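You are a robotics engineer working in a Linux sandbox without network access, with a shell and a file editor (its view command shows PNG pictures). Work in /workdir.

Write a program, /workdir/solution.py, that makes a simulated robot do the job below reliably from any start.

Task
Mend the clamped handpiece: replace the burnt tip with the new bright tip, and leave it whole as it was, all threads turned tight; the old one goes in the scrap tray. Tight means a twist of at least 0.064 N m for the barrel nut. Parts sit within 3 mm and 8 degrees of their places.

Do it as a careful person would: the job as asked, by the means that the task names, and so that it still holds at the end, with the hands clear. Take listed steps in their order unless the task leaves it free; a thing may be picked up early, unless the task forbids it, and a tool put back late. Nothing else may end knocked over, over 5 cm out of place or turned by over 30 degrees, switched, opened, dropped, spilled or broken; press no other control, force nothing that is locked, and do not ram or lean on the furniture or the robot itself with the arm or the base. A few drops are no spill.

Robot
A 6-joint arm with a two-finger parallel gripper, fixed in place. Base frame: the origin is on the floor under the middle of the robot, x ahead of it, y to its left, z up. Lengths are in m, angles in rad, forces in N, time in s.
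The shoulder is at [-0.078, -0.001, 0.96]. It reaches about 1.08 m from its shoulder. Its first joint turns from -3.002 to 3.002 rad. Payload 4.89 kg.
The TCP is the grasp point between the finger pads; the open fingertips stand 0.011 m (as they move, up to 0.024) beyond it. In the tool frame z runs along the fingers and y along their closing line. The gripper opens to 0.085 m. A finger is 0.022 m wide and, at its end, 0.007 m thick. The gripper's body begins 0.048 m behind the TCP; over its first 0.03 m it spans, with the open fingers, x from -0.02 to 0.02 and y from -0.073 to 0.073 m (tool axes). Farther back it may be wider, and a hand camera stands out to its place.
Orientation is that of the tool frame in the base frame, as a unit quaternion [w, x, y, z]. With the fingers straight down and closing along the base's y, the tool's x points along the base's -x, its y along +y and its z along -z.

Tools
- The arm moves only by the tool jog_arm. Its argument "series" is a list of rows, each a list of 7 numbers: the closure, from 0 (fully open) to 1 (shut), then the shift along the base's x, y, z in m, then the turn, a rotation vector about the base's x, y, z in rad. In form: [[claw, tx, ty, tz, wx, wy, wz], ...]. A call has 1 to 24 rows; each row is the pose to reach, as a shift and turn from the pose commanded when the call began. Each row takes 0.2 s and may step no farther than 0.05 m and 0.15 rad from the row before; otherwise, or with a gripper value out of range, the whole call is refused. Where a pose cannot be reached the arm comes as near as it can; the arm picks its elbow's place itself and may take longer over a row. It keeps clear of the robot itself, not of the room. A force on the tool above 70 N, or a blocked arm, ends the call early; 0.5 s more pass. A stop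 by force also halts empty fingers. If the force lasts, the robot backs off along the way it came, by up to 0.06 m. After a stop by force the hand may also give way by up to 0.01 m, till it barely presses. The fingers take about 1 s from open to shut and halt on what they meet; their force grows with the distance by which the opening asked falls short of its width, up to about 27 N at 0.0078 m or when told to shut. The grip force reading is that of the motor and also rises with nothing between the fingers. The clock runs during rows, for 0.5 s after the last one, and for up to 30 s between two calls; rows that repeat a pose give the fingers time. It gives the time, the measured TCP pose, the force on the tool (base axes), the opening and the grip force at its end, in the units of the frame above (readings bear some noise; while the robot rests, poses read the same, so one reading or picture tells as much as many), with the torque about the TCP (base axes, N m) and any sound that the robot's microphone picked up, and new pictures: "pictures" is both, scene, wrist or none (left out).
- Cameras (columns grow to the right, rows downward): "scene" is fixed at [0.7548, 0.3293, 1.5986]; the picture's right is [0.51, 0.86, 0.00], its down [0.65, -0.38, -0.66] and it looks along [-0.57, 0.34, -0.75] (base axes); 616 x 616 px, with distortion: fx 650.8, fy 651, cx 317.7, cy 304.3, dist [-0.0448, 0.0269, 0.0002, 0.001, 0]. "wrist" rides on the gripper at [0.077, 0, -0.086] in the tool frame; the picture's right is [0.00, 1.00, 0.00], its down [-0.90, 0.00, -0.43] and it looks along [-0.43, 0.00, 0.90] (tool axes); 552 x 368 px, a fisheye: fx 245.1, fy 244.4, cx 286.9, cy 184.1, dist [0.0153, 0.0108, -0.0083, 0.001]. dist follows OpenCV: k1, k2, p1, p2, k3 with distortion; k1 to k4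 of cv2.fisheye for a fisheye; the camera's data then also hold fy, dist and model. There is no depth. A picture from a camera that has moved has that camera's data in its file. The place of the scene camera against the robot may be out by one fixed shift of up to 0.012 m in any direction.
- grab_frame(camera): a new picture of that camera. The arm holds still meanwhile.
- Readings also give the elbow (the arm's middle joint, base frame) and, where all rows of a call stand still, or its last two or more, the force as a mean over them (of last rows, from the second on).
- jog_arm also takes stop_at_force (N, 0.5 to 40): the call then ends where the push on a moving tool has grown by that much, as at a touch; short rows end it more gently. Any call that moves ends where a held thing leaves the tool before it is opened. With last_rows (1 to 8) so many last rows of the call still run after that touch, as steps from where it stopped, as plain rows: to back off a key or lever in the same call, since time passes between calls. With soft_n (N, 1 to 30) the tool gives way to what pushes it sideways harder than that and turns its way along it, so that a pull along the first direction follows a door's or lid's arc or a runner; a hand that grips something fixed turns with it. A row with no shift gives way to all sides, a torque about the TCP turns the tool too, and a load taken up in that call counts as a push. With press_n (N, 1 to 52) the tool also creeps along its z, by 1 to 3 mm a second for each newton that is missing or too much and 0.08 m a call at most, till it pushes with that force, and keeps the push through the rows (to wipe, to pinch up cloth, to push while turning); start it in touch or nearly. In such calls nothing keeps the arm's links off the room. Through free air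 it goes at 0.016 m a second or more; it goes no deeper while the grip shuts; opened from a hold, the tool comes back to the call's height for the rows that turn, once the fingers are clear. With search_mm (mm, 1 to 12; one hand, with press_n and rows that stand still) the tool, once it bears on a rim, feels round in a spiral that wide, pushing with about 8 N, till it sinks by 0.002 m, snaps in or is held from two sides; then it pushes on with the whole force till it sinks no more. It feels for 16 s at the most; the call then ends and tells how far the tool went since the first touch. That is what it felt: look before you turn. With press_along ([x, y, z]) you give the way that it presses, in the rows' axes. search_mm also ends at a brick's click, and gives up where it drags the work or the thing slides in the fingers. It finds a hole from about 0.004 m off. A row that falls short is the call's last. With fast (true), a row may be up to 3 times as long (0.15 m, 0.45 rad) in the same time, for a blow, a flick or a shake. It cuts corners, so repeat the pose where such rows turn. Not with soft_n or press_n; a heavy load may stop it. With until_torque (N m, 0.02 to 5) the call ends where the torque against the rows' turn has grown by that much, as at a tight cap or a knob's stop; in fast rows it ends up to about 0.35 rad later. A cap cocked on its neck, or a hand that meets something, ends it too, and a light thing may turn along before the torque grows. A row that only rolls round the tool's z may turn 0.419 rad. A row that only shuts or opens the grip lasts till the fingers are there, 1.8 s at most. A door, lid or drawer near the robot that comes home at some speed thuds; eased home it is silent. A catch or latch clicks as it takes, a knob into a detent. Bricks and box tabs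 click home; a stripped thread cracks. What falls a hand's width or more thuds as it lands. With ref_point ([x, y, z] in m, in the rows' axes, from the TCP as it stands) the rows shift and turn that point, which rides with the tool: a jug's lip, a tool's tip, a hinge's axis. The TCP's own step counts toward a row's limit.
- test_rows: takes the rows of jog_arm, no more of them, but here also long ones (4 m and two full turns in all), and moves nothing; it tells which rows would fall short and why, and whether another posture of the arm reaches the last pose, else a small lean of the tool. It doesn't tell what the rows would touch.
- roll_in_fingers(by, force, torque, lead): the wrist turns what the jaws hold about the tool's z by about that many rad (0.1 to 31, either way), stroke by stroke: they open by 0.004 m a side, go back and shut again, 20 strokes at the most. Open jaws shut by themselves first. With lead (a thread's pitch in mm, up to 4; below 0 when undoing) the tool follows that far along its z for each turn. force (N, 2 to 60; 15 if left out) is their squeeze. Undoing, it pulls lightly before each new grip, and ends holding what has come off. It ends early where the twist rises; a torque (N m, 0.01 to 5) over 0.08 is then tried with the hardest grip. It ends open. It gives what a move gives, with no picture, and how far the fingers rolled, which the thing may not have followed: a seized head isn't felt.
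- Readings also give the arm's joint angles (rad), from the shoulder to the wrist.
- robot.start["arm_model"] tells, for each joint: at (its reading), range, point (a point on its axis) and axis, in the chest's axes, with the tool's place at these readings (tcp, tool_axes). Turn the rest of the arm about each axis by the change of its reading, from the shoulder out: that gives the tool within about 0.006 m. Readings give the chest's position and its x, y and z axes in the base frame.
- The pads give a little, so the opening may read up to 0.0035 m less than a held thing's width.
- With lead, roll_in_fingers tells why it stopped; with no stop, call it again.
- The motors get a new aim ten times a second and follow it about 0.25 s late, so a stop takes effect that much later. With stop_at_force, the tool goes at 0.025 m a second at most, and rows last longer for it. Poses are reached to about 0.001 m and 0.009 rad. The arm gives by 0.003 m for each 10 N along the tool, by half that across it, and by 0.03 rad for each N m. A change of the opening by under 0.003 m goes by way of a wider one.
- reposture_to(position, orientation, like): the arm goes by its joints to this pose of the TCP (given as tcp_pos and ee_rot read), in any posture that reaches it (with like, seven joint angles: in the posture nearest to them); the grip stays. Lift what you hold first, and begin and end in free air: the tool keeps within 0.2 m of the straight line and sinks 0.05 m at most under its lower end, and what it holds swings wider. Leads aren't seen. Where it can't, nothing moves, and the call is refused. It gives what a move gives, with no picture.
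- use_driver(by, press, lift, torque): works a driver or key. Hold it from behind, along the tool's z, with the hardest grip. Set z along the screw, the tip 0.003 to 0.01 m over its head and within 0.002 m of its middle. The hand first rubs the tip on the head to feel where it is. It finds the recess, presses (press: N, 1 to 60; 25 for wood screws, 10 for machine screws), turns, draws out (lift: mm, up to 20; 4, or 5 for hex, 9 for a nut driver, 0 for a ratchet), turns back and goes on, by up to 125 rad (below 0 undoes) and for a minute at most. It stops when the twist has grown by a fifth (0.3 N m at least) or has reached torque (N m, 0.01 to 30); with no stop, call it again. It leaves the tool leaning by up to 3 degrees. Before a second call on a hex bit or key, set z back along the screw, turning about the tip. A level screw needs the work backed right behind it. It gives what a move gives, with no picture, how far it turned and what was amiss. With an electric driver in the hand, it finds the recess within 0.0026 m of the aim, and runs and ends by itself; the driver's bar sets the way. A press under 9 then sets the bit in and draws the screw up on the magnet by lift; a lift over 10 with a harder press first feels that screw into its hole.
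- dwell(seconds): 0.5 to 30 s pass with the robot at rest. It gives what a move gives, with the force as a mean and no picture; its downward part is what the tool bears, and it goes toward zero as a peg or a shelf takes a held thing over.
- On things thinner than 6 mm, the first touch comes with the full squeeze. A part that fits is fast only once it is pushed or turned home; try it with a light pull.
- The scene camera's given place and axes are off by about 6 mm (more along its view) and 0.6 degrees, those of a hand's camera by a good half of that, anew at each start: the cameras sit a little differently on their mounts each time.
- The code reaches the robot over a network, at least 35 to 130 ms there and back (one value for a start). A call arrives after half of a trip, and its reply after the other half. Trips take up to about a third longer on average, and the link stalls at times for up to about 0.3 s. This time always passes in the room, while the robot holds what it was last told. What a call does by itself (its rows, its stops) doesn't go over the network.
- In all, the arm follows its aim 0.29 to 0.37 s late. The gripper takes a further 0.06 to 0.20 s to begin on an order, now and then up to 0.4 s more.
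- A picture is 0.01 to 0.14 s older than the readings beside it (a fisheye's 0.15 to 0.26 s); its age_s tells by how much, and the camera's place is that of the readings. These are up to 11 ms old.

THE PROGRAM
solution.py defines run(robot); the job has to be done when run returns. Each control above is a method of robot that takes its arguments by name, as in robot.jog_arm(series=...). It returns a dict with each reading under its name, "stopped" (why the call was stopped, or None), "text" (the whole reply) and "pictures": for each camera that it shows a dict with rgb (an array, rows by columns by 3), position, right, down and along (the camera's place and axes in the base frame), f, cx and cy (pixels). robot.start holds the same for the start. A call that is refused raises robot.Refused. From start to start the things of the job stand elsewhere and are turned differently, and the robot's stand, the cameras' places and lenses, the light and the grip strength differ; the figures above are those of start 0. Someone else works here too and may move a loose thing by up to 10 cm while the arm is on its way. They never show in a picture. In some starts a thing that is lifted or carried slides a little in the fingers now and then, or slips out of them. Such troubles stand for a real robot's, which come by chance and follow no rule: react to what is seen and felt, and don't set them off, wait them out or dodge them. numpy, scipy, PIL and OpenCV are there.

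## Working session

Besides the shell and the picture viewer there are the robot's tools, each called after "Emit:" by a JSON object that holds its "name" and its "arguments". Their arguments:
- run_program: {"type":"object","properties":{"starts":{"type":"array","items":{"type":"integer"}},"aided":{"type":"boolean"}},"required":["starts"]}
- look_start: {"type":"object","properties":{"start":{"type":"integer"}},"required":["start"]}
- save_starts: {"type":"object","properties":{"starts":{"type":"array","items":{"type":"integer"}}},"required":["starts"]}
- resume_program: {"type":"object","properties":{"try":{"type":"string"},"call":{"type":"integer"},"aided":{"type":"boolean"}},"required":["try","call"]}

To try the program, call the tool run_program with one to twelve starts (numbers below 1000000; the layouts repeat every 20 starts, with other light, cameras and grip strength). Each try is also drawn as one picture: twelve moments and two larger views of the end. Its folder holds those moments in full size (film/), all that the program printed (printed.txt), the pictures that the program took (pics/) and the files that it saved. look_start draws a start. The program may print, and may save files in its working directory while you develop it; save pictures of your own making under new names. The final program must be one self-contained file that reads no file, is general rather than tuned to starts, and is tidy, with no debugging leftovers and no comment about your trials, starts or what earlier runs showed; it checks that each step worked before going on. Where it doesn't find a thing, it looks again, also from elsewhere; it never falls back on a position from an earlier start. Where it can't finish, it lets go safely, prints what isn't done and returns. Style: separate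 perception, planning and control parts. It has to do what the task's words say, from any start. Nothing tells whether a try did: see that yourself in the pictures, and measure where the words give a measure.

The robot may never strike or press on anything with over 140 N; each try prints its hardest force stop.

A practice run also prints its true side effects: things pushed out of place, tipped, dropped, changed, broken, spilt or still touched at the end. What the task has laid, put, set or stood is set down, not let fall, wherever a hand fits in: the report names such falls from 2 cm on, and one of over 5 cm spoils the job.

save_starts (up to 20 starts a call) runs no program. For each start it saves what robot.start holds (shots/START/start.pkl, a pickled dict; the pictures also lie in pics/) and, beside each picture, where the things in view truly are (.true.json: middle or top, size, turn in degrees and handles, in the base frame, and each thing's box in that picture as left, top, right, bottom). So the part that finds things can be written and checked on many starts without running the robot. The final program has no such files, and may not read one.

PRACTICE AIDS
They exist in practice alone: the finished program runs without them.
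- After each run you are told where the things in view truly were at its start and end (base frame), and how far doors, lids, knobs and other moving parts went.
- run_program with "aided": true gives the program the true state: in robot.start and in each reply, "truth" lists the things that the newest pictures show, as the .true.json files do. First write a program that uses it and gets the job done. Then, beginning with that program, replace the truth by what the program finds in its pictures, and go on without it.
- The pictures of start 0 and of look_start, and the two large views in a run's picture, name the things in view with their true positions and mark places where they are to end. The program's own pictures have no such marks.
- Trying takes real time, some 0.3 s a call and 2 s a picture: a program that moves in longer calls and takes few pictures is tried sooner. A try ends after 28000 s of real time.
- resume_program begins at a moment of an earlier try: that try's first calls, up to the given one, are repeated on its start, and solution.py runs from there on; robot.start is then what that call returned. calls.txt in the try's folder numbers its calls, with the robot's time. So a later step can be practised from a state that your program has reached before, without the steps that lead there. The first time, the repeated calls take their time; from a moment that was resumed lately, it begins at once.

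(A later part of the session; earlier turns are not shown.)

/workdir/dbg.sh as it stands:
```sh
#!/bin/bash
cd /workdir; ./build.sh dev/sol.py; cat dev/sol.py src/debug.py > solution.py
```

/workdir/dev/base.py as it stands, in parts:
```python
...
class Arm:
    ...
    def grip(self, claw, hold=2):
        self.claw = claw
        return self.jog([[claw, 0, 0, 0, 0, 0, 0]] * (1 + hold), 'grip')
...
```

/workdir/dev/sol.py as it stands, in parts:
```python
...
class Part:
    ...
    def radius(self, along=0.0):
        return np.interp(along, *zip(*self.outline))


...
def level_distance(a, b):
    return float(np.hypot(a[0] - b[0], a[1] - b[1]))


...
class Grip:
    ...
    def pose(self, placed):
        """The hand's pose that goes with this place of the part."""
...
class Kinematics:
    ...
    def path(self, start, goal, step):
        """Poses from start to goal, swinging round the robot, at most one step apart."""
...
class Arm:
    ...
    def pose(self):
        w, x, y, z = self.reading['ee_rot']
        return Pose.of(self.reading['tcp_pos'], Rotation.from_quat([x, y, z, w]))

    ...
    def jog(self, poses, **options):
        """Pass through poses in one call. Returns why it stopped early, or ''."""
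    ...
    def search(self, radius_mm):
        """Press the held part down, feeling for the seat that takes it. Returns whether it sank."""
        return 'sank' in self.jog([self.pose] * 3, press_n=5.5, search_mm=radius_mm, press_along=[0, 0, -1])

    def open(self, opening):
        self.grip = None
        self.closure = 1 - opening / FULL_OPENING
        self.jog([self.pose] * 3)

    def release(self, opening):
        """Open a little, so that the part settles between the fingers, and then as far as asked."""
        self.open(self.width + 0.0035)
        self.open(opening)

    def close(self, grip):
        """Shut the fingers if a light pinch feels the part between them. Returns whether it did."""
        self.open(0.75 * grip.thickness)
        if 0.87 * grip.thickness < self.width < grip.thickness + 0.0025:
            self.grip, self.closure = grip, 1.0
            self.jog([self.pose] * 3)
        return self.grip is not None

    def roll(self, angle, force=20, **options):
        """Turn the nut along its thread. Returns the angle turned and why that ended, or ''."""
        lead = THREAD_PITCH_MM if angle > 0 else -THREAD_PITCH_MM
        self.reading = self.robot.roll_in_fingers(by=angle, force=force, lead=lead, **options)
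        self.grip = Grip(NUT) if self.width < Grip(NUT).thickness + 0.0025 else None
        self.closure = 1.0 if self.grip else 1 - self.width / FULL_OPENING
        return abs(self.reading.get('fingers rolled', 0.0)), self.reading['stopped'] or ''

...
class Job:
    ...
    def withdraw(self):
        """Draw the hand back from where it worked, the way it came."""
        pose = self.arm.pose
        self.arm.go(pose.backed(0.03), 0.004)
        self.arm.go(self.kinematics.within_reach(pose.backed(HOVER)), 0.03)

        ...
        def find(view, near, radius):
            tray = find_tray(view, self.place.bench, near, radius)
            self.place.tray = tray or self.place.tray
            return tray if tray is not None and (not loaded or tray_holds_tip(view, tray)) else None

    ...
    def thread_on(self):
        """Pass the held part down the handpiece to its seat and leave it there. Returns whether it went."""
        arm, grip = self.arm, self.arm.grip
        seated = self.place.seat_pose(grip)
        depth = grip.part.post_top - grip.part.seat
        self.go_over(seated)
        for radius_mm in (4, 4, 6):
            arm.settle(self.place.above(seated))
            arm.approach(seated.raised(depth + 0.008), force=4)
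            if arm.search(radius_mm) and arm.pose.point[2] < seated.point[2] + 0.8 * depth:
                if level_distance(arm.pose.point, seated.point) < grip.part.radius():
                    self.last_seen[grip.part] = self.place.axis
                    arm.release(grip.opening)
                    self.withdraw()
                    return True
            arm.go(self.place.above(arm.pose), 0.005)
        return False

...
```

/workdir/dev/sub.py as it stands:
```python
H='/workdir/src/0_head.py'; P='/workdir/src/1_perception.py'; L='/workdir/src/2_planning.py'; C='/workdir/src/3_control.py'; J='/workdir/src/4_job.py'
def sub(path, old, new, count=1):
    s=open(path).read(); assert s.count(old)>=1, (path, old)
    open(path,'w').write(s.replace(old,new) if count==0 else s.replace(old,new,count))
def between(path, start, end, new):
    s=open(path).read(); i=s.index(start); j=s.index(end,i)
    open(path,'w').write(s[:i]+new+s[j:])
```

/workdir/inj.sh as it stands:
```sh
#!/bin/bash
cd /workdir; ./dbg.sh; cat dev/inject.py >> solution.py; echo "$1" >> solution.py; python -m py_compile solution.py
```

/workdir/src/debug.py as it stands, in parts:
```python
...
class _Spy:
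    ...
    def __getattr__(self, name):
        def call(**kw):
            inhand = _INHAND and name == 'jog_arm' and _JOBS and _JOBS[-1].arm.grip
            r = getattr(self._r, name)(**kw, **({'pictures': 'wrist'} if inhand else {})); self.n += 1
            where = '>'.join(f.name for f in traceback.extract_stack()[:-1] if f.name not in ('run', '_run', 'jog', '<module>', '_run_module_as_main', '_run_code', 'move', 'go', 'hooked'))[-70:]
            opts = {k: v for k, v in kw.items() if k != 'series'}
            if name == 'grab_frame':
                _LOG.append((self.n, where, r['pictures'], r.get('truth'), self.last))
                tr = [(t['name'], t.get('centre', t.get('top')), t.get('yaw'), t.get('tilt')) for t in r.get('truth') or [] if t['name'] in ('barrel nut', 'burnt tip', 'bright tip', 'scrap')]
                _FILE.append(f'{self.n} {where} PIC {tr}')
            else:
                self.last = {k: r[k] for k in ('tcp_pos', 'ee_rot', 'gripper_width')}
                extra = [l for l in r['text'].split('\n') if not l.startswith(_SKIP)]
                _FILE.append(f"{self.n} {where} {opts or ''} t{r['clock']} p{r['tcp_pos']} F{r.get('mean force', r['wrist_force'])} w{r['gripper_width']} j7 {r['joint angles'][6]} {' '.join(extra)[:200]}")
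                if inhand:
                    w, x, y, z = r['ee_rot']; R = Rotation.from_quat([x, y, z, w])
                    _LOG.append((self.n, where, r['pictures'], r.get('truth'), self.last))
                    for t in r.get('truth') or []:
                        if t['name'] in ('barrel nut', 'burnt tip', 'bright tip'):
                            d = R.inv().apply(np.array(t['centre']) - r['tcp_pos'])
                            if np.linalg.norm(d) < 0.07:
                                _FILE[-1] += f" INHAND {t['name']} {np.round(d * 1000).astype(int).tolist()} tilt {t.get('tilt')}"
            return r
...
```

Emit:
{"name": "run_program", "arguments": {"starts": [20,21,22,23,26,27,28,31,33,34,36,39], "aided": true}}

```text
start 20: the program ran to its end; ended at 689 s after 192 calls; force stops 0; side effects: none; picture: runs/023_start20/film.png
truly, at the start (base frame, m): bright tip middle [0.438, 0.602, 0.79], turned 58.0 degrees; barrel nut middle [0.41, 0.679, 0.913], turned 45.0 degrees; burnt tip middle [0.41, 0.679, 0.931], turned 45.0 degrees; scrap top [0.538, 0.646, 0.764], turned 114.0 degrees
truly, at the end (base frame, m): bright tip middle [0.41, 0.679, 0.931], turned 170.0 degrees; barrel nut middle [0.41, 0.679, 0.913], turned -20.0 degrees; burnt tip middle [0.542, 0.649, 0.767], turned -60.0 degrees; scrap top [0.538, 0.646, 0.764], turned 114.0 degrees; charger plug middle [0.286, 0.774, 0.802], turned -135.0 degrees; tip rack middle [0.426, 0.583, 0.77], turned 58.0 degrees; scrap tray middle [0.538, 0.646, 0.769], turned 114.0 degrees; dead board middle [0.396, 0.849, 0.761], turned -129.0 degrees; donor board middle [0.445, 0.898, 0.761], turned -132.0 degrees; charger cord middle [0.304, 0.945, 0.78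]; white usb-a plug middle [0.415, 0.982, 0.764], turned -162.0 degrees; phone cell middle [0.53, 0.969, 0.763], turned -139.0 degrees
Done: the bright tip is fitted, the nut is tight and the burnt tip is in the tray.

start 21: the program ran to its end; ended at 647 s after 180 calls; force stops 0; side effects: none; picture: runs/023_start21/film.png
truly, at the start (base frame, m): bright tip middle [0.53, 0.111, 0.79], turned 7.0 degrees; barrel nut middle [0.57, 0.19, 0.913], turned 0.0 degrees; scrap top [0.615, 0.064, 0.764], turned 133.0 degrees
truly, at the end (base frame, m): barrel nut middle [0.57, 0.19, 0.913], turned 84.0 degrees; burnt tip middle [0.621, 0.065, 0.767], turned 139.0 degrees; scrap top [0.616, 0.066, 0.764], turned 133.0 degrees; charger plug middle [0.55, 0.345, 0.802], turned 180.0 degrees; tip rack middle [0.507, 0.109, 0.77], turned 7.0 degrees; scrap tray middle [0.616, 0.066, 0.769], turned 133.0 degrees; dead board middle [0.68, 0.32, 0.761], turned -174.0 degrees; donor board middle [0.75, 0.32, 0.761], turned -177.0 degrees; charger cord middle [0.683, 0.453, 0.78]; white usb-a plug middle [0.788, 0.4, 0.764], turned 153.0 degrees; phone cell middle [0.86, 0.31, 0.763], turned 176.0 degrees
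Done: the bright tip is fitted, the nut is tight and the burnt tip is in the tray.

start 22: the program ran to its end; ended at 639 s after 172 calls; force stops 0; side effects: none; picture: runs/023_start22/film.png
truly, at the start (base frame, m): bright tip middle [0.734, 0.037, 0.79], turned 0.0 degrees; barrel nut middle [0.72, 0.19, 0.913], turned 0.0 degrees; burnt tip middle [0.72, 0.19, 0.931], turned 0.0 degrees; scrap top [0.804, 0.176, 0.764], turned -100.0 degrees; charger plug middle [0.7, 0.345, 0.802], turned 180.0 degrees
truly, at the end (base frame, m): bright tip middle [0.72, 0.19, 0.931], turned 40.0 degrees; barrel nut middle [0.72, 0.19, 0.913], turned 108.0 degrees; burnt tip middle [0.81, 0.171, 0.767], turned -126.0 degrees; scrap top [0.802, 0.176, 0.764], turned -100.0 degrees; charger plug middle [0.7, 0.345, 0.802], turned 180.0 degrees; scrap tray middle [0.802, 0.176, 0.769], turned -100.0 degrees; tip rack middle [0.712, 0.037, 0.77], turned 0.0 degrees; dead board middle [0.83, 0.32, 0.761], turned -174.0 degrees; donor board middle [0.9, 0.32, 0.761], turned -177.0 degrees; charger cord middle [0.833, 0.453, 0.78]; white usb-a plug middle [0.938, 0.4, 0.764], turned 153.0 degrees; phone cell middle [1.01, 0.31, 0.763], turned 176.0 degrees
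Done: the bright tip is fitted, the nut is tight and the burnt tip is in the tray.

start 23: the program ran to its end; ended at 639 s after 164 calls; force stops 0; side effects: none; picture: runs/023_start23/film.png
truly, at the start (base frame, m): bright tip middle [0.551, -0.496, 0.79], turned -52.0 degrees; barrel nut middle [0.608, -0.339, 0.913], turned -45.0 degrees; burnt tip middle [0.608, -0.339, 0.931], turned -45.0 degrees; scrap top [0.612, -0.424, 0.764], turned 120.0 degrees
truly, at the end (base frame, m): bright tip middle [0.608, -0.339, 0.931], turned 28.0 degrees; barrel nut middle [0.608, -0.339, 0.913], turned 28.0 degrees; burnt tip middle [0.612, -0.426, 0.767], turned 153.0 degrees; scrap top [0.612, -0.423, 0.764], turned 120.0 degrees; charger plug middle [0.704, -0.216, 0.802], turned 135.0 degrees; scrap tray middle [0.612, -0.423, 0.769], turned 120.0 degrees; tip rack middle [0.539, -0.479, 0.77], turned -52.0 degrees; dead board middle [0.778, -0.325, 0.761], turned 141.0 degrees; donor board middle [0.827, -0.375, 0.761], turned 138.0 degrees; charger cord middle [0.875, -0.233, 0.78]; white usb-a plug middle [0.911, -0.345, 0.764], turned 108.0 degrees; phone cell middle [0.898, -0.46, 0.763], turned 131.0 degrees
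Done: the bright tip is fitted, the nut is tight and the burnt tip is in the tray.

start 26: the program ran to its end; ended at 655 s after 185 calls; force stops 0; side effects: none; picture: runs/023_start26/film.png
truly, at the start (base frame, m): bright tip middle [0.648, 0.181, 0.79], turned 33.0 degrees; barrel nut middle [0.57, 0.24, 0.913], turned 0.0 degrees; burnt tip middle [0.57, 0.24, 0.931], turned 0.0 degrees; scrap top [0.655, 0.278, 0.764], turned 18.0 degrees; tip rack middle [0.629, 0.169, 0.77], turned 33.0 degrees; scrap tray middle [0.655, 0.278, 0.769], turned 18.0 degrees; charger plug middle [0.55, 0.395, 0.802], turned 180.0 degrees
truly, at the end (base frame, m): bright tip middle [0.57, 0.24, 0.931], turned -64.0 degrees; barrel nut middle [0.57, 0.24, 0.913], turned 15.0 degrees; burnt tip middle [0.655, 0.274, 0.767], turned -9.0 degrees; scrap top [0.654, 0.275, 0.764], turned 17.0 degrees; charger plug middle [0.55, 0.395, 0.802], turned 180.0 degrees; scrap tray middle [0.654, 0.275, 0.769], turned 17.0 degrees; tip rack middle [0.629, 0.169, 0.77], turned 33.0 degrees; dead board middle [0.68, 0.37, 0.761], turned -174.0 degrees; donor board middle [0.75, 0.37, 0.761], turned -177.0 degrees; charger cord middle [0.683, 0.503, 0.78]; white usb-a plug middle [0.788, 0.45, 0.764], turned 153.0 degrees; phone cell middle [0.86, 0.36, 0.763], turned 176.0 degrees
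Done: the bright tip is fitted, the nut is tight and the burnt tip is in the tray.

start 27: the program ran to its end; ended at 634 s after 174 calls; force stops 0; side effects: none; picture: runs/023_start27/film.png
truly, at the start (base frame, m): bright tip middle [0.399, 0.536, 0.79], turned 53.0 degrees; barrel nut middle [0.269, 0.608, 0.913], turned 45.0 degrees; burnt tip middle [0.269, 0.608, 0.931], turned 45.0 degrees; scrap top [0.344, 0.658, 0.764], turned 9.0 degrees
truly, at the end (base frame, m): bright tip middle [0.268, 0.608, 0.931], turned 15.0 degrees; barrel nut middle [0.269, 0.608, 0.913], turned 59.0 degrees; burnt tip middle [0.341, 0.658, 0.767], turned 16.0 degrees; scrap top [0.344, 0.658, 0.764], turned 9.0 degrees; charger plug middle [0.145, 0.704, 0.802], turned -135.0 degrees; scrap tray middle [0.344, 0.658, 0.769], turned 9.0 degrees; tip rack middle [0.386, 0.518, 0.77], turned 52.0 degrees; dead board middle [0.254, 0.778, 0.761], turned -129.0 degrees; donor board middle [0.304, 0.827, 0.761], turned -132.0 degrees; charger cord middle [0.162, 0.875, 0.78]; white usb-a plug middle [0.274, 0.911, 0.764], turned -162.0 degrees; phone cell middle [0.389, 0.898, 0.763], turned -139.0 degrees
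Done: the bright tip is fitted, the nut is tight and the burnt tip is in the tray.

start 28: the program ran to its end; ended at 628 s after 168 calls; force stops 0; side effects: none; picture: runs/023_start28/film.png
truly, at the start (base frame, m): bright tip middle [0.592, 0.084, 0.79], turned -11.0 degrees; barrel nut middle [0.62, 0.24, 0.913], turned 0.0 degrees; burnt tip middle [0.62, 0.24, 0.931], turned 0.0 degrees; scrap top [0.697, 0.146, 0.764], turned 147.0 degrees
truly, at the end (base frame, m): bright tip middle [0.62, 0.24, 0.931], turned 122.0 degrees; barrel nut middle [0.62, 0.24, 0.913], turned 87.0 degrees; burnt tip middle [0.701, 0.152, 0.767], turned 148.0 degrees; scrap top [0.699, 0.151, 0.764], turned 148.0 degrees; charger plug middle [0.6, 0.395, 0.802], turned 180.0 degrees; scrap tray middle [0.699, 0.151, 0.769], turned 148.0 degrees; tip rack middle [0.57, 0.088, 0.77], turned -11.0 degrees; dead board middle [0.73, 0.37, 0.761], turned -174.0 degrees; donor board middle [0.8, 0.37, 0.761], turned -177.0 degrees; charger cord middle [0.733, 0.503, 0.78]; white usb-a plug middle [0.838, 0.45, 0.764], turned 153.0 degrees; phone cell middle [0.91, 0.36, 0.763], turned 176.0 degrees
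Done: the bright tip is fitted, the nut is tight and the burnt tip is in the tray.

start 31: the program ran to its end; ended at 677 s after 177 calls; force stops 0; side effects: none; picture: runs/023_start31/film.png
truly, at the start (base frame, m): bright tip middle [0.539, 0.019, 0.79], turned 31.0 degrees; barrel nut middle [0.57, 0.14, 0.913], turned 0.0 degrees; burnt tip middle [0.57, 0.14, 0.931], turned 0.0 degrees; scrap top [0.653, 0.184, 0.764], turned -31.0 degrees
truly, at the end (base frame, m): bright tip middle [0.57, 0.14, 0.931], turned -22.0 degrees; barrel nut middle [0.57, 0.14, 0.913], turned 82.0 degrees; burnt tip middle [0.652, 0.179, 0.767], turned 144.0 degrees; scrap top [0.651, 0.182, 0.764], turned -31.0 degrees; charger plug middle [0.55, 0.295, 0.802], turned 180.0 degrees; scrap tray middle [0.651, 0.182, 0.769], turned -31.0 degrees; tip rack middle [0.519, 0.007, 0.77], turned 31.0 degrees; dead board middle [0.68, 0.27, 0.761], turned -174.0 degrees; donor board middle [0.75, 0.27, 0.761], turned -177.0 degrees; charger cord middle [0.683, 0.404, 0.78]; white usb-a plug middle [0.788, 0.351, 0.764], turned 153.0 degrees; phone cell middle [0.86, 0.26, 0.763], turned 176.0 degrees
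Done: the bright tip is fitted, the nut is tight and the burnt tip is in the tray.

start 33: the program ran to its end; ended at 717 s after 192 calls; force stops 0; side effects: none; picture: runs/023_start33/film.png
truly, at the start (base frame, m): bright tip middle [0.735, 0.135, 0.79], turned -37.0 degrees; barrel nut middle [0.77, 0.24, 0.913], turned 0.0 degrees; burnt tip middle [0.77, 0.24, 0.931], turned 0.0 degrees; scrap top [0.855, 0.16, 0.764], turned 0.0 degrees
truly, at the end (base frame, m): bright tip middle [0.77, 0.24, 0.931], turned 37.0 degrees; barrel nut middle [0.77, 0.24, 0.913], turned -65.0 degrees; burnt tip middle [0.857, 0.162, 0.767], turned -174.0 degrees; scrap top [0.854, 0.161, 0.764], turned 0.0 degrees; charger plug middle [0.75, 0.395, 0.802], turned 180.0 degrees; tip rack middle [0.718, 0.149, 0.77], turned -36.0 degrees; scrap tray middle [0.854, 0.161, 0.769], turned 0.0 degrees; dead board middle [0.88, 0.37, 0.761], turned -174.0 degrees; donor board middle [0.95, 0.37, 0.761], turned -177.0 degrees; charger cord middle [0.883, 0.503, 0.78]; white usb-a plug middle [0.988, 0.45, 0.764], turned 153.0 degrees; phone cell middle [1.06, 0.36, 0.763], turned 176.0 degrees
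Done: the bright tip is fitted, the nut is tight and the burnt tip is in the tray.

start 34: the program ran to its end; ended at 637 s after 175 calls; force stops 0; side effects: none; picture: runs/023_start34/film.png
truly, at the start (base frame, m): bright tip middle [0.414, 0.556, 0.79], turned 26.0 degrees; barrel nut middle [0.304, 0.573, 0.913], turned 45.0 degrees; burnt tip middle [0.304, 0.573, 0.931], turned 45.0 degrees; scrap top [0.364, 0.637, 0.764], turned 127.0 degrees; tip rack middle [0.394, 0.546, 0.77], turned 26.0 degrees; scrap tray middle [0.364, 0.637, 0.769], turned 127.0 degrees; charger plug middle [0.18, 0.668, 0.802], turned -135.0 degrees
truly, at the end (base frame, m): bright tip middle [0.304, 0.573, 0.931], turned 47.0 degrees; barrel nut middle [0.304, 0.573, 0.913], turned 53.0 degrees; burnt tip middle [0.368, 0.642, 0.767], turned -50.0 degrees; scrap top [0.364, 0.637, 0.764], turned 126.0 degrees; charger plug middle [0.18, 0.668, 0.802], turned -135.0 degrees; scrap tray middle [0.364, 0.637, 0.769], turned 126.0 degrees; tip rack middle [0.394, 0.547, 0.77], turned 27.0 degrees; dead board middle [0.29, 0.742, 0.761], turned -129.0 degrees; donor board middle [0.339, 0.792, 0.761], turned -132.0 degrees; charger cord middle [0.198, 0.839, 0.78]; white usb-a plug middle [0.309, 0.876, 0.764], turned -162.0 degrees; phone cell middle [0.424, 0.863, 0.763], turned -139.0 degrees
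Done: the bright tip is fitted, the nut is tight and the burnt tip is in the tray.

start 36: the program ran to its end; ended at 675 s after 182 calls; force stops 0; side effects: none; picture: runs/023_start36/film.png
truly, at the start (base frame, m): bright tip middle [0.639, 0.065, 0.79], turned -12.0 degrees; barrel nut middle [0.67, 0.19, 0.913], turned 0.0 degrees; burnt tip middle [0.67, 0.19, 0.931], turned 0.0 degrees; scrap top [0.73, 0.071, 0.764], turned -130.0 degrees
truly, at the end (base frame, m): bright tip middle [0.67, 0.19, 0.931], turned -13.0 degrees; barrel nut middle [0.67, 0.19, 0.913], turned 120.0 degrees; burnt tip middle [0.728, 0.074, 0.767], turned -129.0 degrees; scrap top [0.726, 0.074, 0.764], turned -130.0 degrees; charger plug middle [0.65, 0.345, 0.802], turned 180.0 degrees; scrap tray middle [0.726, 0.074, 0.769], turned -130.0 degrees; tip rack middle [0.617, 0.07, 0.77], turned -12.0 degrees; dead board middle [0.78, 0.32, 0.761], turned -174.0 degrees; donor board middle [0.85, 0.32, 0.761], turned -177.0 degrees; charger cord middle [0.783, 0.453, 0.78]; white usb-a plug middle [0.888, 0.4, 0.764], turned 153.0 degrees; phone cell middle [0.96, 0.31, 0.763], turned 176.0 degrees
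Done: the bright tip is fitted, the nut is tight and the burnt tip is in the tray.

start 39: the program ran to its end; ended at 654 s after 175 calls; force stops 0; side effects: none; picture: runs/023_start39/film.png
truly, at the start (base frame, m): bright tip middle [0.678, 0.136, 0.79], turned -1.0 degrees; barrel nut middle [0.72, 0.24, 0.913], turned 0.0 degrees; burnt tip middle [0.72, 0.24, 0.931], turned 0.0 degrees; scrap top [0.757, 0.14, 0.764], turned 27.0 degrees
truly, at the end (base frame, m): bright tip middle [0.72, 0.24, 0.931], turned 77.0 degrees; barrel nut middle [0.72, 0.24, 0.913], turned 126.0 degrees; burnt tip middle [0.759, 0.137, 0.767], turned -151.0 degrees; scrap top [0.756, 0.141, 0.764], turned 27.0 degrees; charger plug middle [0.7, 0.395, 0.802], turned 180.0 degrees; scrap tray middle [0.756, 0.141, 0.769], turned 27.0 degrees; tip rack middle [0.656, 0.136, 0.77], turned -1.0 degrees; dead board middle [0.83, 0.37, 0.761], turned -174.0 degrees; donor board middle [0.9, 0.37, 0.761], turned -177.0 degrees; charger cord middle [0.833, 0.504, 0.78]; white usb-a plug middle [0.938, 0.451, 0.764], turned 153.0 degrees
Done: the bright tip is fitted, the nut is tight and the burnt tip is in the tray.
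```

```bash
cd /workdir && cat > dev/summ.py <<'EOF'
import sys,re
for d in sys.argv[1:]:
    out=[]; 
    for l in open(d+'/trace.txt'):
        if ' PIC ' in l or "'seconds'" in l: continue
        m=re.match(r"(\d+) (\S+) (\{.*?\})? t(\S+) p\[(.*?)\] F\[(.*?)\] w(\S+) j7 (\S+) ?(.*)",l)
        if not m: continue
        n,w,o,t,p,F,wd,j,rest=m.groups(); z=float(p.split(',')[2]); last=w.split('>')[-1]
        if last=='roll':
            a=re.search(r'rolled: (\S+)',rest); s=re.search(r'stopped: (.{0,28})',rest)
            out.append(f"R{float(a.group(1)):.1f}"+(f"({'off' if 'come off' in rest else 'tq' if 'rose to the torque' in rest else s.group(1)} z{z:.4f})" if s else ''))
        elif last=='search':
            g=re.search(r'touch: \[(.*?)\]',rest); s=re.search(r'stopped[^:]*: (.{0,40})',rest)
            out.append(f"S[{n}](z{z:.4f} w{wd} {[round(float(x)*1000,1) for x in g.group(1).split(',')] if g else ''} {'' if s and 'sank' in s.group(1) else s and s.group(1)})")
        elif w.endswith('close>open'): out.append(f"c{float(wd)*1000:.1f}")
        elif last=='feel_down':
            if 'stopped' in rest:
                if out and out[-1].startswith('f'): out.pop()
                out.append(f"f{z:.4f}")
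        elif 'stopped' in rest: out.append(f"!![{n} {'>'.join(w.split('>')[-2:])} z{z:.3f} w{wd} {rest[:50].strip()}]")
        if 'sound' in rest or 'heard' in rest: out.append(f'SOUND[{n}] '+rest[rest.find('sound'):][:40].strip())
    print(d.split('/')[-1],' '.join(out))
EOF
python dev/summ.py runs/023_*
```

```text
023_start20 c17.7 R-15.2 R-15.2 R-8.9(off z0.9243) f0.7895 c6.2 f0.7999 c6.2 S[114](z0.9348 w0.0057 [-0.2, -0.5, -5.6] ) c6.0 f0.9415 c17.3 S[152](z0.9166 w0.0173 [-0.2, 0.1, -0.3] None) S[158](z0.9168 w0.0173 [-0.3, -0.2, -0.2] ) c17.2 R18.3 R18.3 R1.2(tq z0.9146)
023_start21 c17.8 R-15.2 R-15.2 R-8.9(off z0.9243) f0.7896 c6.3 f0.7963 c6.5 S[112](z0.9413 w0.0061 [1.7, 0.5, -3.2] ) c6.0 f0.9418 c17.8 S[157](z0.9166 w0.017 [0.1, 0.1, -0.1] ) c17.3 R18.3 R18.3 R0.7(tq z0.9131)
023_start22 c17.7 R-15.2 R-15.2 R-9.4(off z0.9226) f0.7843 c6.4 f0.7973 c6.3 S[111](z0.9344 w0.0063 [0.4, -0.1, -6.3] ) c6.4 f0.9418 c17.8 S[150](z0.9178 w0.0178 [0.7, -0.1, -29.6] ) c17.5 R18.3 R18.3 R1.1(tq z0.9144)
023_start23 c17.1 R-15.2 R-15.7 R-8.9(off z0.9232) f0.7886 c6.3 f0.7960 c5.9 S[103](z0.9380 w0.0059 [0.3, -0.1, -2.0] ) c6.1 f0.9401 c17.8 S[142](z0.9143 w0.0173 [0.1, -0.5, -3.6] ) c17.4 R18.3 R18.3 R1.2(tq z0.9128)
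023_start26 c17.9 R-15.2 R-15.2 R-8.9(off z0.9222) f0.7864 c6.0 f0.7960 c6.2 S[114](z0.9321 w0.0062 [0.0, 0.2, -7.6] ) c6.4 f0.9394 c17.9 S[160](z0.9170 w0.0171 [0.1, 0.0, -0.1] ) c17.3 R18.3 R18.3 R0.7(tq z0.9131)
023_start27 c18.1 R-15.2 R-15.2 R-8.9(off z0.9231) f0.7882 c6.4 f0.7971 c6.2 S[107](z0.9258 w0.0062 [0.1, 0.3, -14.2] ) c6.5 f0.9397 c17.2 S[152](z0.9175 w0.0172 [0.8, 0.1, -3.7] ) c17.0 R18.3 R18.3 R1.5(tq z0.9138)
023_start28 c17.9 R-15.2 R-15.2 R-8.9(off z0.9229) f0.7881 c6.4 f0.7943 c6.4 S[107](z0.9324 w0.0064 [1.0, 0.1, -7.7] ) c5.9 f0.9409 c17.6 S[147](z0.9179 w0.0173 [-0.1, -0.1, -0.1] ) c16.9 R18.3 R15.7 R3.5(tq z0.9132)
023_start31 c17.4 R-15.2 R-15.2 R-8.9(off z0.9222) f0.7873 c6.4 f0.7951 c6.3 S[110](z0.9368 w0.0063 [-1.9, -0.2, -2.8] ) c5.9 f0.9401 c17.7 S[150](z0.9174 w0.0168 [0.1, 0.0, 0.0] ) c17.1 R15.2 R18.3 R4.4(tq z0.9127)
023_start33 c17.6 R-15.2 R-15.2 R-8.9(off z0.9235) f0.7884 c6.3 f0.7957 c6.3 S[114](z0.9353 w0.0058 [-2.5, -0.1, -4.6] ) c6.2 f0.9406 c17.3 S[162](z0.9150 w0.0173 [0.1, -0.1, -0.4] None) S[166](z0.9150 w0.0173 [-0.2, -0.1, 0.0] ) c17.3 R18.3 R18.3 R0.7(tq z0.9126)
023_start34 c17.6 R-15.2 R-15.2 R-8.9(off z0.9218) f0.7872 c6.3 f0.7966 c6.2 S[114](z0.9335 w0.0062 [0.3, -0.1, -6.3] ) c6.2 f0.9403 c17.2 S[153](z0.9165 w0.0172 [0.1, 0.1, 0.0] ) c17.4 R18.3 R18.3 R1.1(tq z0.9127)
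023_start36 c17.5 R-15.2 R-15.2 R-9.4(off z0.9205) f0.7865 c6.5 f0.7933 c6.3 S[123](z0.9319 w0.0063 [0.2, -0.1, -7.5] ) c6.4 f0.9377 c17.4 S[163](z0.9160 w0.0173 [0.1, 0.1, -0.1] ) c17.4 R18.3 R15.7 R4.0(tq z0.9135)
023_start39 c17.5 R-15.2 R-12.6 R-12.0(off z0.9222) f0.7876 c6.5 f0.7954 c6.1 S[112](z0.9337 w0.0061 [-0.2, -0.1, -6.3] ) c5.7 f0.9397 c17.6 S[153](z0.9177 w0.0172 [0.2, 0.1, -0.1] ) c17.3 R18.3 R18.3 R0.8(tq z0.9129)
```

```bash
cd /workdir && sed -n '94,126p' runs/023_start27/trace.txt | cut -c1-330; grep -h "search {'press_n': 6" runs/02[01]_*/trace.txt | cut -c1-250 | sed 's/.*} t/t/'; sed -n '100,108p' runs/023_start27/calls.txt | cut -c1-200
```

```text
94 fit_new_tip>fit>pick_up>look PIC [('bright tip', [0.399, 0.536, 0.79], 53.0, 0), ('barrel nut', [0.287, 0.495, 0.787], 62.0, 0), ('burnt tip', [0.341, 0.658, 0.767], 16.0, 89), ('scrap', [0.344, 0.658, 0.764], 9.0, None)]
95 fit_new_tip>fit>pick_up>take_hold>open  t332.4 p[0.4003, 0.5355, 0.9002] F[0.05, -0.06, 0.02] w0.0287 j7 -0.929 
96 fit_new_tip>fit>pick_up>take_hold>approach {'stop_at_force': 8} t337.3 p[0.3974, 0.5389, 0.8003] F[-0.4, 0.1, 0.2] w0.0287 j7 -0.922 
97 fit_new_tip>fit>pick_up>take_hold>approach>settle {'stop_at_force': 10} t338.2 p[0.399, 0.5368, 0.8006] F[-0.4, -0.4, -1.3] w0.0287 j7 -0.927 
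98 fit_new_tip>fit>pick_up>take_hold>close>open  t339.9 p[0.3991, 0.5368, 0.8005] F[-0.02, 0.06, 0.16] w0.0062 j7 -0.927 
99 fit_new_tip>fit>pick_up>take_hold>close  t346.0 p[0.3991, 0.5368, 0.8005] F[0.01, 0.05, 0.01] w0.0062 j7 -0.927 
100 fit_new_tip>fit>pick_up>withdraw  t348.3 p[0.3995, 0.5371, 0.8313] F[0.1, -0.7, 0.4] w0.0062 j7 -0.929 
101 fit_new_tip>fit>pick_up>withdraw  t349.6 p[0.3994, 0.537, 0.9007] F[-0.4, 0.1, -0.1] w0.0062 j7 -0.929 
102 fit_new_tip>fit>thread_on>go_over>rise  t351.3 p[0.3997, 0.538, 1.039] F[0.5, 0.0, 0.6] w0.0062 j7 -0.927 
103 fit_new_tip>fit>thread_on>go_over  t353.2 p[0.2652, 0.6077, 1.0358] F[0.7, 0.4, 0.5] w0.0062 j7 0.002 
104 fit_new_tip>fit>thread_on>settle {'stop_at_force': 10} t354.1 p[0.2689, 0.6068, 1.0375] F[-0.1, 0.7, -0.7] w0.0062 j7 -0.007 
105 fit_new_tip>fit>thread_on>settle {'stop_at_force': 10} t355.0 p[0.2684, 0.6081, 1.039] F[-0.2, -0.3, -0.4] w0.0062 j7 0.0 
106 fit_new_tip>fit>thread_on>approach {'stop_at_force': 4} t358.5 p[0.2686, 0.608, 0.9737] F[-0.4, 0.4, -0.2] w0.0062 j7 -0.003 
107 fit_new_tip>fit>thread_on>search {'press_n': 5.5, 'search_mm': 4, 'press_along': [0, 0, -1]} t367.3 p[0.2688, 0.6083, 0.9258] F[-0.17, 0.72, 1.97] w0.0062 j7 0.003 the tool went since the first touch: [0.0001, 0.0003, -0.0142] stopped in row 3: it sank and bears again, or is held from two sides; the commanded pose is now the
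108 fit_new_tip>fit>thread_on>search {'seconds': 0.5} t368.4 p[0.2688, 0.6083, 0.9258] F[0.04, -0.03, -0.16] w0.0062 j7 0.003 
109 fit_new_tip>fit>thread_on>release>open  t369.6 p[0.2688, 0.6083, 0.9258] F[-0.05, 0.21, -0.1] w0.0105 j7 0.003 
110 fit_new_tip>fit>thread_on>release>open  t371.3 p[0.2688, 0.6083, 0.9258] F[0.15, -0.01, 0.29] w0.0283 j7 0.003 
111 fit_new_tip>fit>thread_on>withdraw  t373.6 p[0.2688, 0.6083, 0.9562] F[0.1, 0.5, -0.2] w0.0283 j7 0.003 
112 fit_new_tip>fit>thread_on>withdraw  t374.9 p[0.2689, 0.6069, 1.0251] F[-0.4, 0.6, 0.1] w0.0283 j7 0.002 
113 fit_new_tip>fit>grip_on_axis>go_over>rise  t375.9 p[0.2695, 0.6078, 1.0383] F[1.2, -0.3, 0.5] w0.0283 j7 0.002 
114 fit_new_tip>fit>grip_on_axis>go_over  t376.8 p[0.2685, 0.608, 1.0382] F[-0.2, 0.0, -0.5] w0.0283 j7 -0.005 
115 fit_new_tip>fit>grip_on_axis>take_hold>open  t378.1 p[0.2686, 0.608, 1.0382] F[-0.1, 0.22, -0.02] w0.0283 j7 -0.005 
116 fit_new_tip>fit>grip_on_axis>take_hold>approach {'stop_at_force': 8} t382.8 p[0.2672, 0.6075, 0.941] F[0.8, 0.9, 0.4] w0.0283 j7 -0.002 
117 fit_new_tip>fit>grip_on_axis>take_hold>approach>settle {'stop_at_force': 10} t383.7 p[0.2672, 0.6089, 0.9411] F[-1.0, 0.1, -0.5] w0.0283 j7 0.01 
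118 fit_new_tip>fit>grip_on_axis>take_hold>approach>settle {'stop_at_force': 10} t384.6 p[0.268, 0.6077, 0.9407] F[-0.5, -0.1, -0.6] w0.0283 j7 -0.005 
119 fit_new_tip>fit>grip_on_axis>take_hold>close>open  t386.3 p[0.2681, 0.6077, 0.9408] F[0.07, -0.3, -0.38] w0.0065 j7 -0.005 
120 fit_new_tip>fit>grip_on_axis>take_hold>close  t392.4 p[0.2681, 0.6077, 0.9408] F[0.18, -0.09, 0.08] w0.0065 j7 -0.005 
121 fit_new_tip>feel_down {'stop_at_force': 2.5} t394.2 p[0.2689, 0.6089, 0.9401] F[0.1, -0.3, -0.6] w0.0065 j7 -0.005 stopped in row 6: the force on the tool changed by as much as was asked; the commanded pose now lies on the row's line, as far along as the tool got
122 fit_new_tip>feel_down {'seconds': 0.5} t395.3 p[0.2689, 0.6089, 0.9402] F[0.02, -0.01, 0.04] w0.0065 j7 -0.005 
123 fit_new_tip>feel_down {'stop_at_force': 2.5} t396.7 p[0.2685, 0.6085, 0.9397] F[1.5, 0.4, 0.7] w0.0065 j7 -0.003 stopped in row 4: the force on the tool changed by as much as was asked; the commanded pose now lies on the row's line, as far along as the tool got
124 fit_new_tip>feel_down {'seconds': 0.5} t397.8 p[0.2685, 0.6085, 0.9397] F[0.55, -0.46, 0.13] w0.0065 j7 -0.005 
125 fit_new_tip>release>open  t399.3 p[0.2685, 0.6085, 0.9397] F[0.19, -0.11, -0.05] w0.0101 j7 -0.005 
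126 fit_new_tip>release>open  t401.2 p[0.2685, 0.6085, 0.9397] F[-0.05, 0.03, 0.08] w0.0286 j7 -0.003 
t342.4 p[0.72, 0.19, 0.9411] F[-0.62, 0.44, 3.44] w0.0065 j7 0.002 the tool went since the first touch: [0.0001, 0.0005, 0.0] stopped in row 3: it sank and bear
t341.9 p[0.6076, -0.3389, 0.9408] F[-0.33, 0.42, 2.73] w0.006 j7 -0.003 the tool went since the first touch: [-0.0005, 0.0001, 0.0] stopped in row 3: it sank an
t353.4 p[0.3909, -0.5709, 0.9404] F[0.77, -2.16, 2.88] w0.0061 j7 0.002 the tool went since the first touch: [0.0004, -0.0005, 0.0] stopped in row 3: it sank an
t351.5 p[0.6208, 0.2403, 0.9401] F[-0.24, 0.0, 3.28] w0.0064 j7 0.003 the tool went since the first touch: [0.0012, 0.0004, -0.0002] stopped in row 3: it sank 
t355.2 p[0.7199, 0.1898, 0.9413] F[-0.61, 0.21, 3.44] w0.0064 j7 0.003 the tool went since the first touch: [0.0002, 0.0006, 0.0] stopped in row 3: it sank and 
t348.7 p[0.7193, 0.1897, 0.9408] F[-2.55, -0.02, 3.27] w0.0061 j7 -0.003 the tool went since the first touch: [-0.0005, -0.0003, 0.0001] stopped in row 3: it sa
t351.6 p[0.3745, 0.6436, 0.9404] F[-0.57, 0.25, 3.28] w0.0062 j7 0.003 the tool went since the first touch: [-0.0003, 0.0004, 0.0] stopped in row 3: it sank and
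t347.2 p[0.4101, 0.6794, 0.9402] F[-0.65, 0.81, 3.12] w0.0058 j7 0.0 the tool went since the first touch: [-0.0003, 0.0004, 0.0] stopped in row 3: it sank and b
t346.1 p[0.7708, 0.2407, 0.9403] F[2.77, 0.68, 3.04] w0.0066 j7 0.002 the tool went since the first touch: [0.0006, 0.0003, 0.0] stopped in row 3: it sank and b
t381.7 p[0.44, 0.6806, 0.9419] F[0.06, 0.34, 3.35] w0.0064 j7 -0.005 the tool went since the first touch: [0.0003, 0.0006, 0.0] stopped in row 3: it sank and b
100 348.3 s jog_arm
101 349.6 s jog_arm
102 351.3 s jog_arm
103 353.2 s jog_arm
104 354.1 s jog_arm
105 355.0 s jog_arm
106 358.5 s jog_arm
107 367.3 s jog_arm
108 368.4 s dwell
```

```bash
cd /workdir && cat > solution.py <<'EOF'
import numpy as np
def run(robot):
    def g(c, n=3, tag=''):
        r = robot.jog_arm(series=[[c,0,0,0,0,0,0]]*n)
        print(tag, round(c,3), r['clock'], r['gripper_width'], r['finger_force'])
    c = lambda w: 1 - w/0.085
    g(c(0.0048), tag='pinch'); g(1.0, tag='shut'); g(1.0, tag='shut again')
    g(c(0.028), tag='open'); g(1.0, tag='direct'); g(1.0, tag='again')
    g(c(0.028), tag='open'); g(c(0.0048), tag='pinch'); g(c(0.0105), tag='ease'); g(1.0, tag='shut')
    g(c(0.028), tag='open'); g(c(0.0048), tag='pinch'); g(c(0.016), tag='ease'); g(1.0, tag='shut')
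EOF
```

```text
(no output)
```

Emit:
{"name": "resume_program", "arguments": {"try": "023_start27", "call": 97, "aided": true}}

```text
start 27: the program ran to its end; ended at 364 s after 14 calls; force stops 0; side effects: it tip is still touched; picture: runs/024_start27/film.png
truly, at the start (base frame, m): bright tip middle [0.399, 0.536, 0.79], turned 53.0 degrees; barrel nut middle [0.269, 0.608, 0.913], turned 45.0 degrees; burnt tip middle [0.269, 0.608, 0.931], turned 45.0 degrees; scrap top [0.344, 0.658, 0.764], turned 9.0 degrees
truly, at the end (base frame, m): bright tip middle [0.399, 0.536, 0.79], turned 52.0 degrees; barrel nut middle [0.287, 0.496, 0.787], turned 62.0 degrees; burnt tip middle [0.344, 0.655, 0.767], turned -172.0 degrees; scrap top [0.344, 0.658, 0.764], turned 9.0 degrees; tip rack middle [0.386, 0.519, 0.77], turned 52.0 degrees; scrap tray middle [0.344, 0.658, 0.769], turned 9.0 degrees; dead board middle [0.254, 0.778, 0.761], turned -129.0 degrees; charger plug middle [0.145, 0.704, 0.802], turned -135.0 degrees; donor board middle [0.304, 0.827, 0.761], turned -132.0 degrees; charger cord middle [0.162, 0.875, 0.78]
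pinch 0.944 338.4 0.0065 5.9
shut 1.0 344.4 0.0065 5.4
shut again 1.0 345.7 0.0065 5.5
open 0.671 347.6 0.0283 0.2
direct 1.0 349.6 0.0063 25.4
again 1.0 350.9 0.0063 25.3
open 0.671 352.6 0.0279 0.0
pinch 0.944 354.3 0.006 5.4
ease 0.876 355.8 0.0098 0.0
shut 1.0 357.5 0.0062 25.0
open 0.671 359.4 0.0279 0.1
pinch 0.944 361.1 0.0064 5.1
ease 0.812 362.6 0.0159 0.1
shut 1.0 364.3 0.0064 25.4
```

```bash
cd /workdir && sed -n '150,160p' runs/023_start20/trace.txt | cut -c1-300; python - <<'EOF'
import sys; sys.path.insert(0,'/workdir/dev')
from sub import *
between(C,"    def close(self, grip):","    def roll(",'''    def close(self, grip):
        """Shut the fingers if a light pinch feels the part between them. Returns whether it did."""
        self.open(0.75 * grip.thickness)
        if not 0.87 * grip.thickness < self.width < grip.thickness + 0.0025:
            return False
        self.ease()                 # fingers that have halted squeeze no harder
        self.grip, self.closure = grip, 1.0
        self.jog([self.pose] * 3)
        return True

''')
between(C,"    def release(self, opening):","    def close(",'''    def ease(self):
        self.open(self.width + 0.0035)

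    def release(self, opening):
        """Let the part settle between the fingers, and then open them as far as asked."""
        self.ease()
        self.open(opening)

''')
sub(J,'''            if arm.search(radius_mm) and arm.pose.point[2] < seated.point[2] + 0.8 * depth:
                if level_distance(arm.pose.point, seated.point) < grip.part.radius():
                    self.last_seen[grip.part] = self.place.axis
                    arm.release(grip.opening)
                    self.withdraw()
                    return True
''','''            sank = arm.search(radius_mm) or arm.search(radius_mm)
            down = arm.pose.point[2] < seated.point[2] + 0.8 * depth
            if sank and down and level_distance(arm.pose.point, seated.point) < grip.part.radius():
                self.last_seen[grip.part] = self.place.axis
                arm.release(grip.opening)
                self.withdraw()
                return True
''')
D='/workdir/src/debug.py'
sub(D,"w{r['gripper_width']} j7 {r['joint angles'][6]} ","w{r['gripper_width']} j7 {r['joint angles'][6]} g{r['finger_force']} ")
EOF
./inj.sh "_hook('lay_in_tray', {'burnt tip': 'lying'}); _hook('thread_on', {'bright tip': 'lying', 'barrel nut': 'lying'})"
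```

```text
150 put_nut_back>fit>thread_on>settle {'stop_at_force': 10} t445.1 p[0.4103, 0.679, 1.0379] F[-0.3, 0.1, -0.1] w0.0173 j7 0.002 
151 put_nut_back>fit>thread_on>approach {'stop_at_force': 4} t448.0 p[0.41, 0.6788, 0.9879] F[0.4, 0.0, -0.4] w0.0173 j7 0.002 
152 put_nut_back>fit>thread_on>search {'press_n': 5.5, 'search_mm': 4, 'press_along': [0, 0, -1]} t471.5 p[0.41, 0.6787, 0.9166] F[0.13, 0.21, 3.07] w0.0173 j7 -0.003 the tool went since the first touch: [-0.0002, 0.0001, -0.0003]
153 put_nut_back>fit>thread_on  t476.8 p[0.4106, 0.6812, 1.0213] F[-0.1, 0.0, -1.7] w0.0173 j7 -0.003 
154 put_nut_back>fit>thread_on  t478.3 p[0.4097, 0.678, 1.0388] F[-0.6, -0.7, 0.0] w0.0173 j7 -0.005 
155 put_nut_back>fit>thread_on>settle {'stop_at_force': 10} t479.2 p[0.4109, 0.6792, 1.0376] F[-0.1, -0.6, 0.2] w0.0173 j7 0.002 
156 put_nut_back>fit>thread_on>settle {'stop_at_force': 10} t480.1 p[0.4097, 0.6784, 1.0386] F[0.2, -0.1, 0.2] w0.0173 j7 0.003 
157 put_nut_back>fit>thread_on>approach {'stop_at_force': 4} t483.0 p[0.4099, 0.6787, 0.9879] F[-0.1, 0.0, -1.6] w0.0173 j7 0.0 
158 put_nut_back>fit>thread_on>search {'press_n': 5.5, 'search_mm': 4, 'press_along': [0, 0, -1]} t497.3 p[0.41, 0.6786, 0.9168] F[0.42, 0.33, 2.33] w0.0173 j7 -0.007 the tool went since the first touch: [-0.0003, -0.0002, -0.0002] stopped in row 3: it sank and bears again, or is held from two sides
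159 put_nut_back>fit>thread_on>search {'seconds': 0.5} t498.4 p[0.41, 0.6786, 0.9168] F[0.5, -0.29, 0.01] w0.0173 j7 -0.007 
160 put_nut_back>fit>thread_on>release>open  t500.0 p[0.41, 0.6786, 0.9168] F[-0.06, 0.02, -0.01] w0.0211 j7 -0.007 
```

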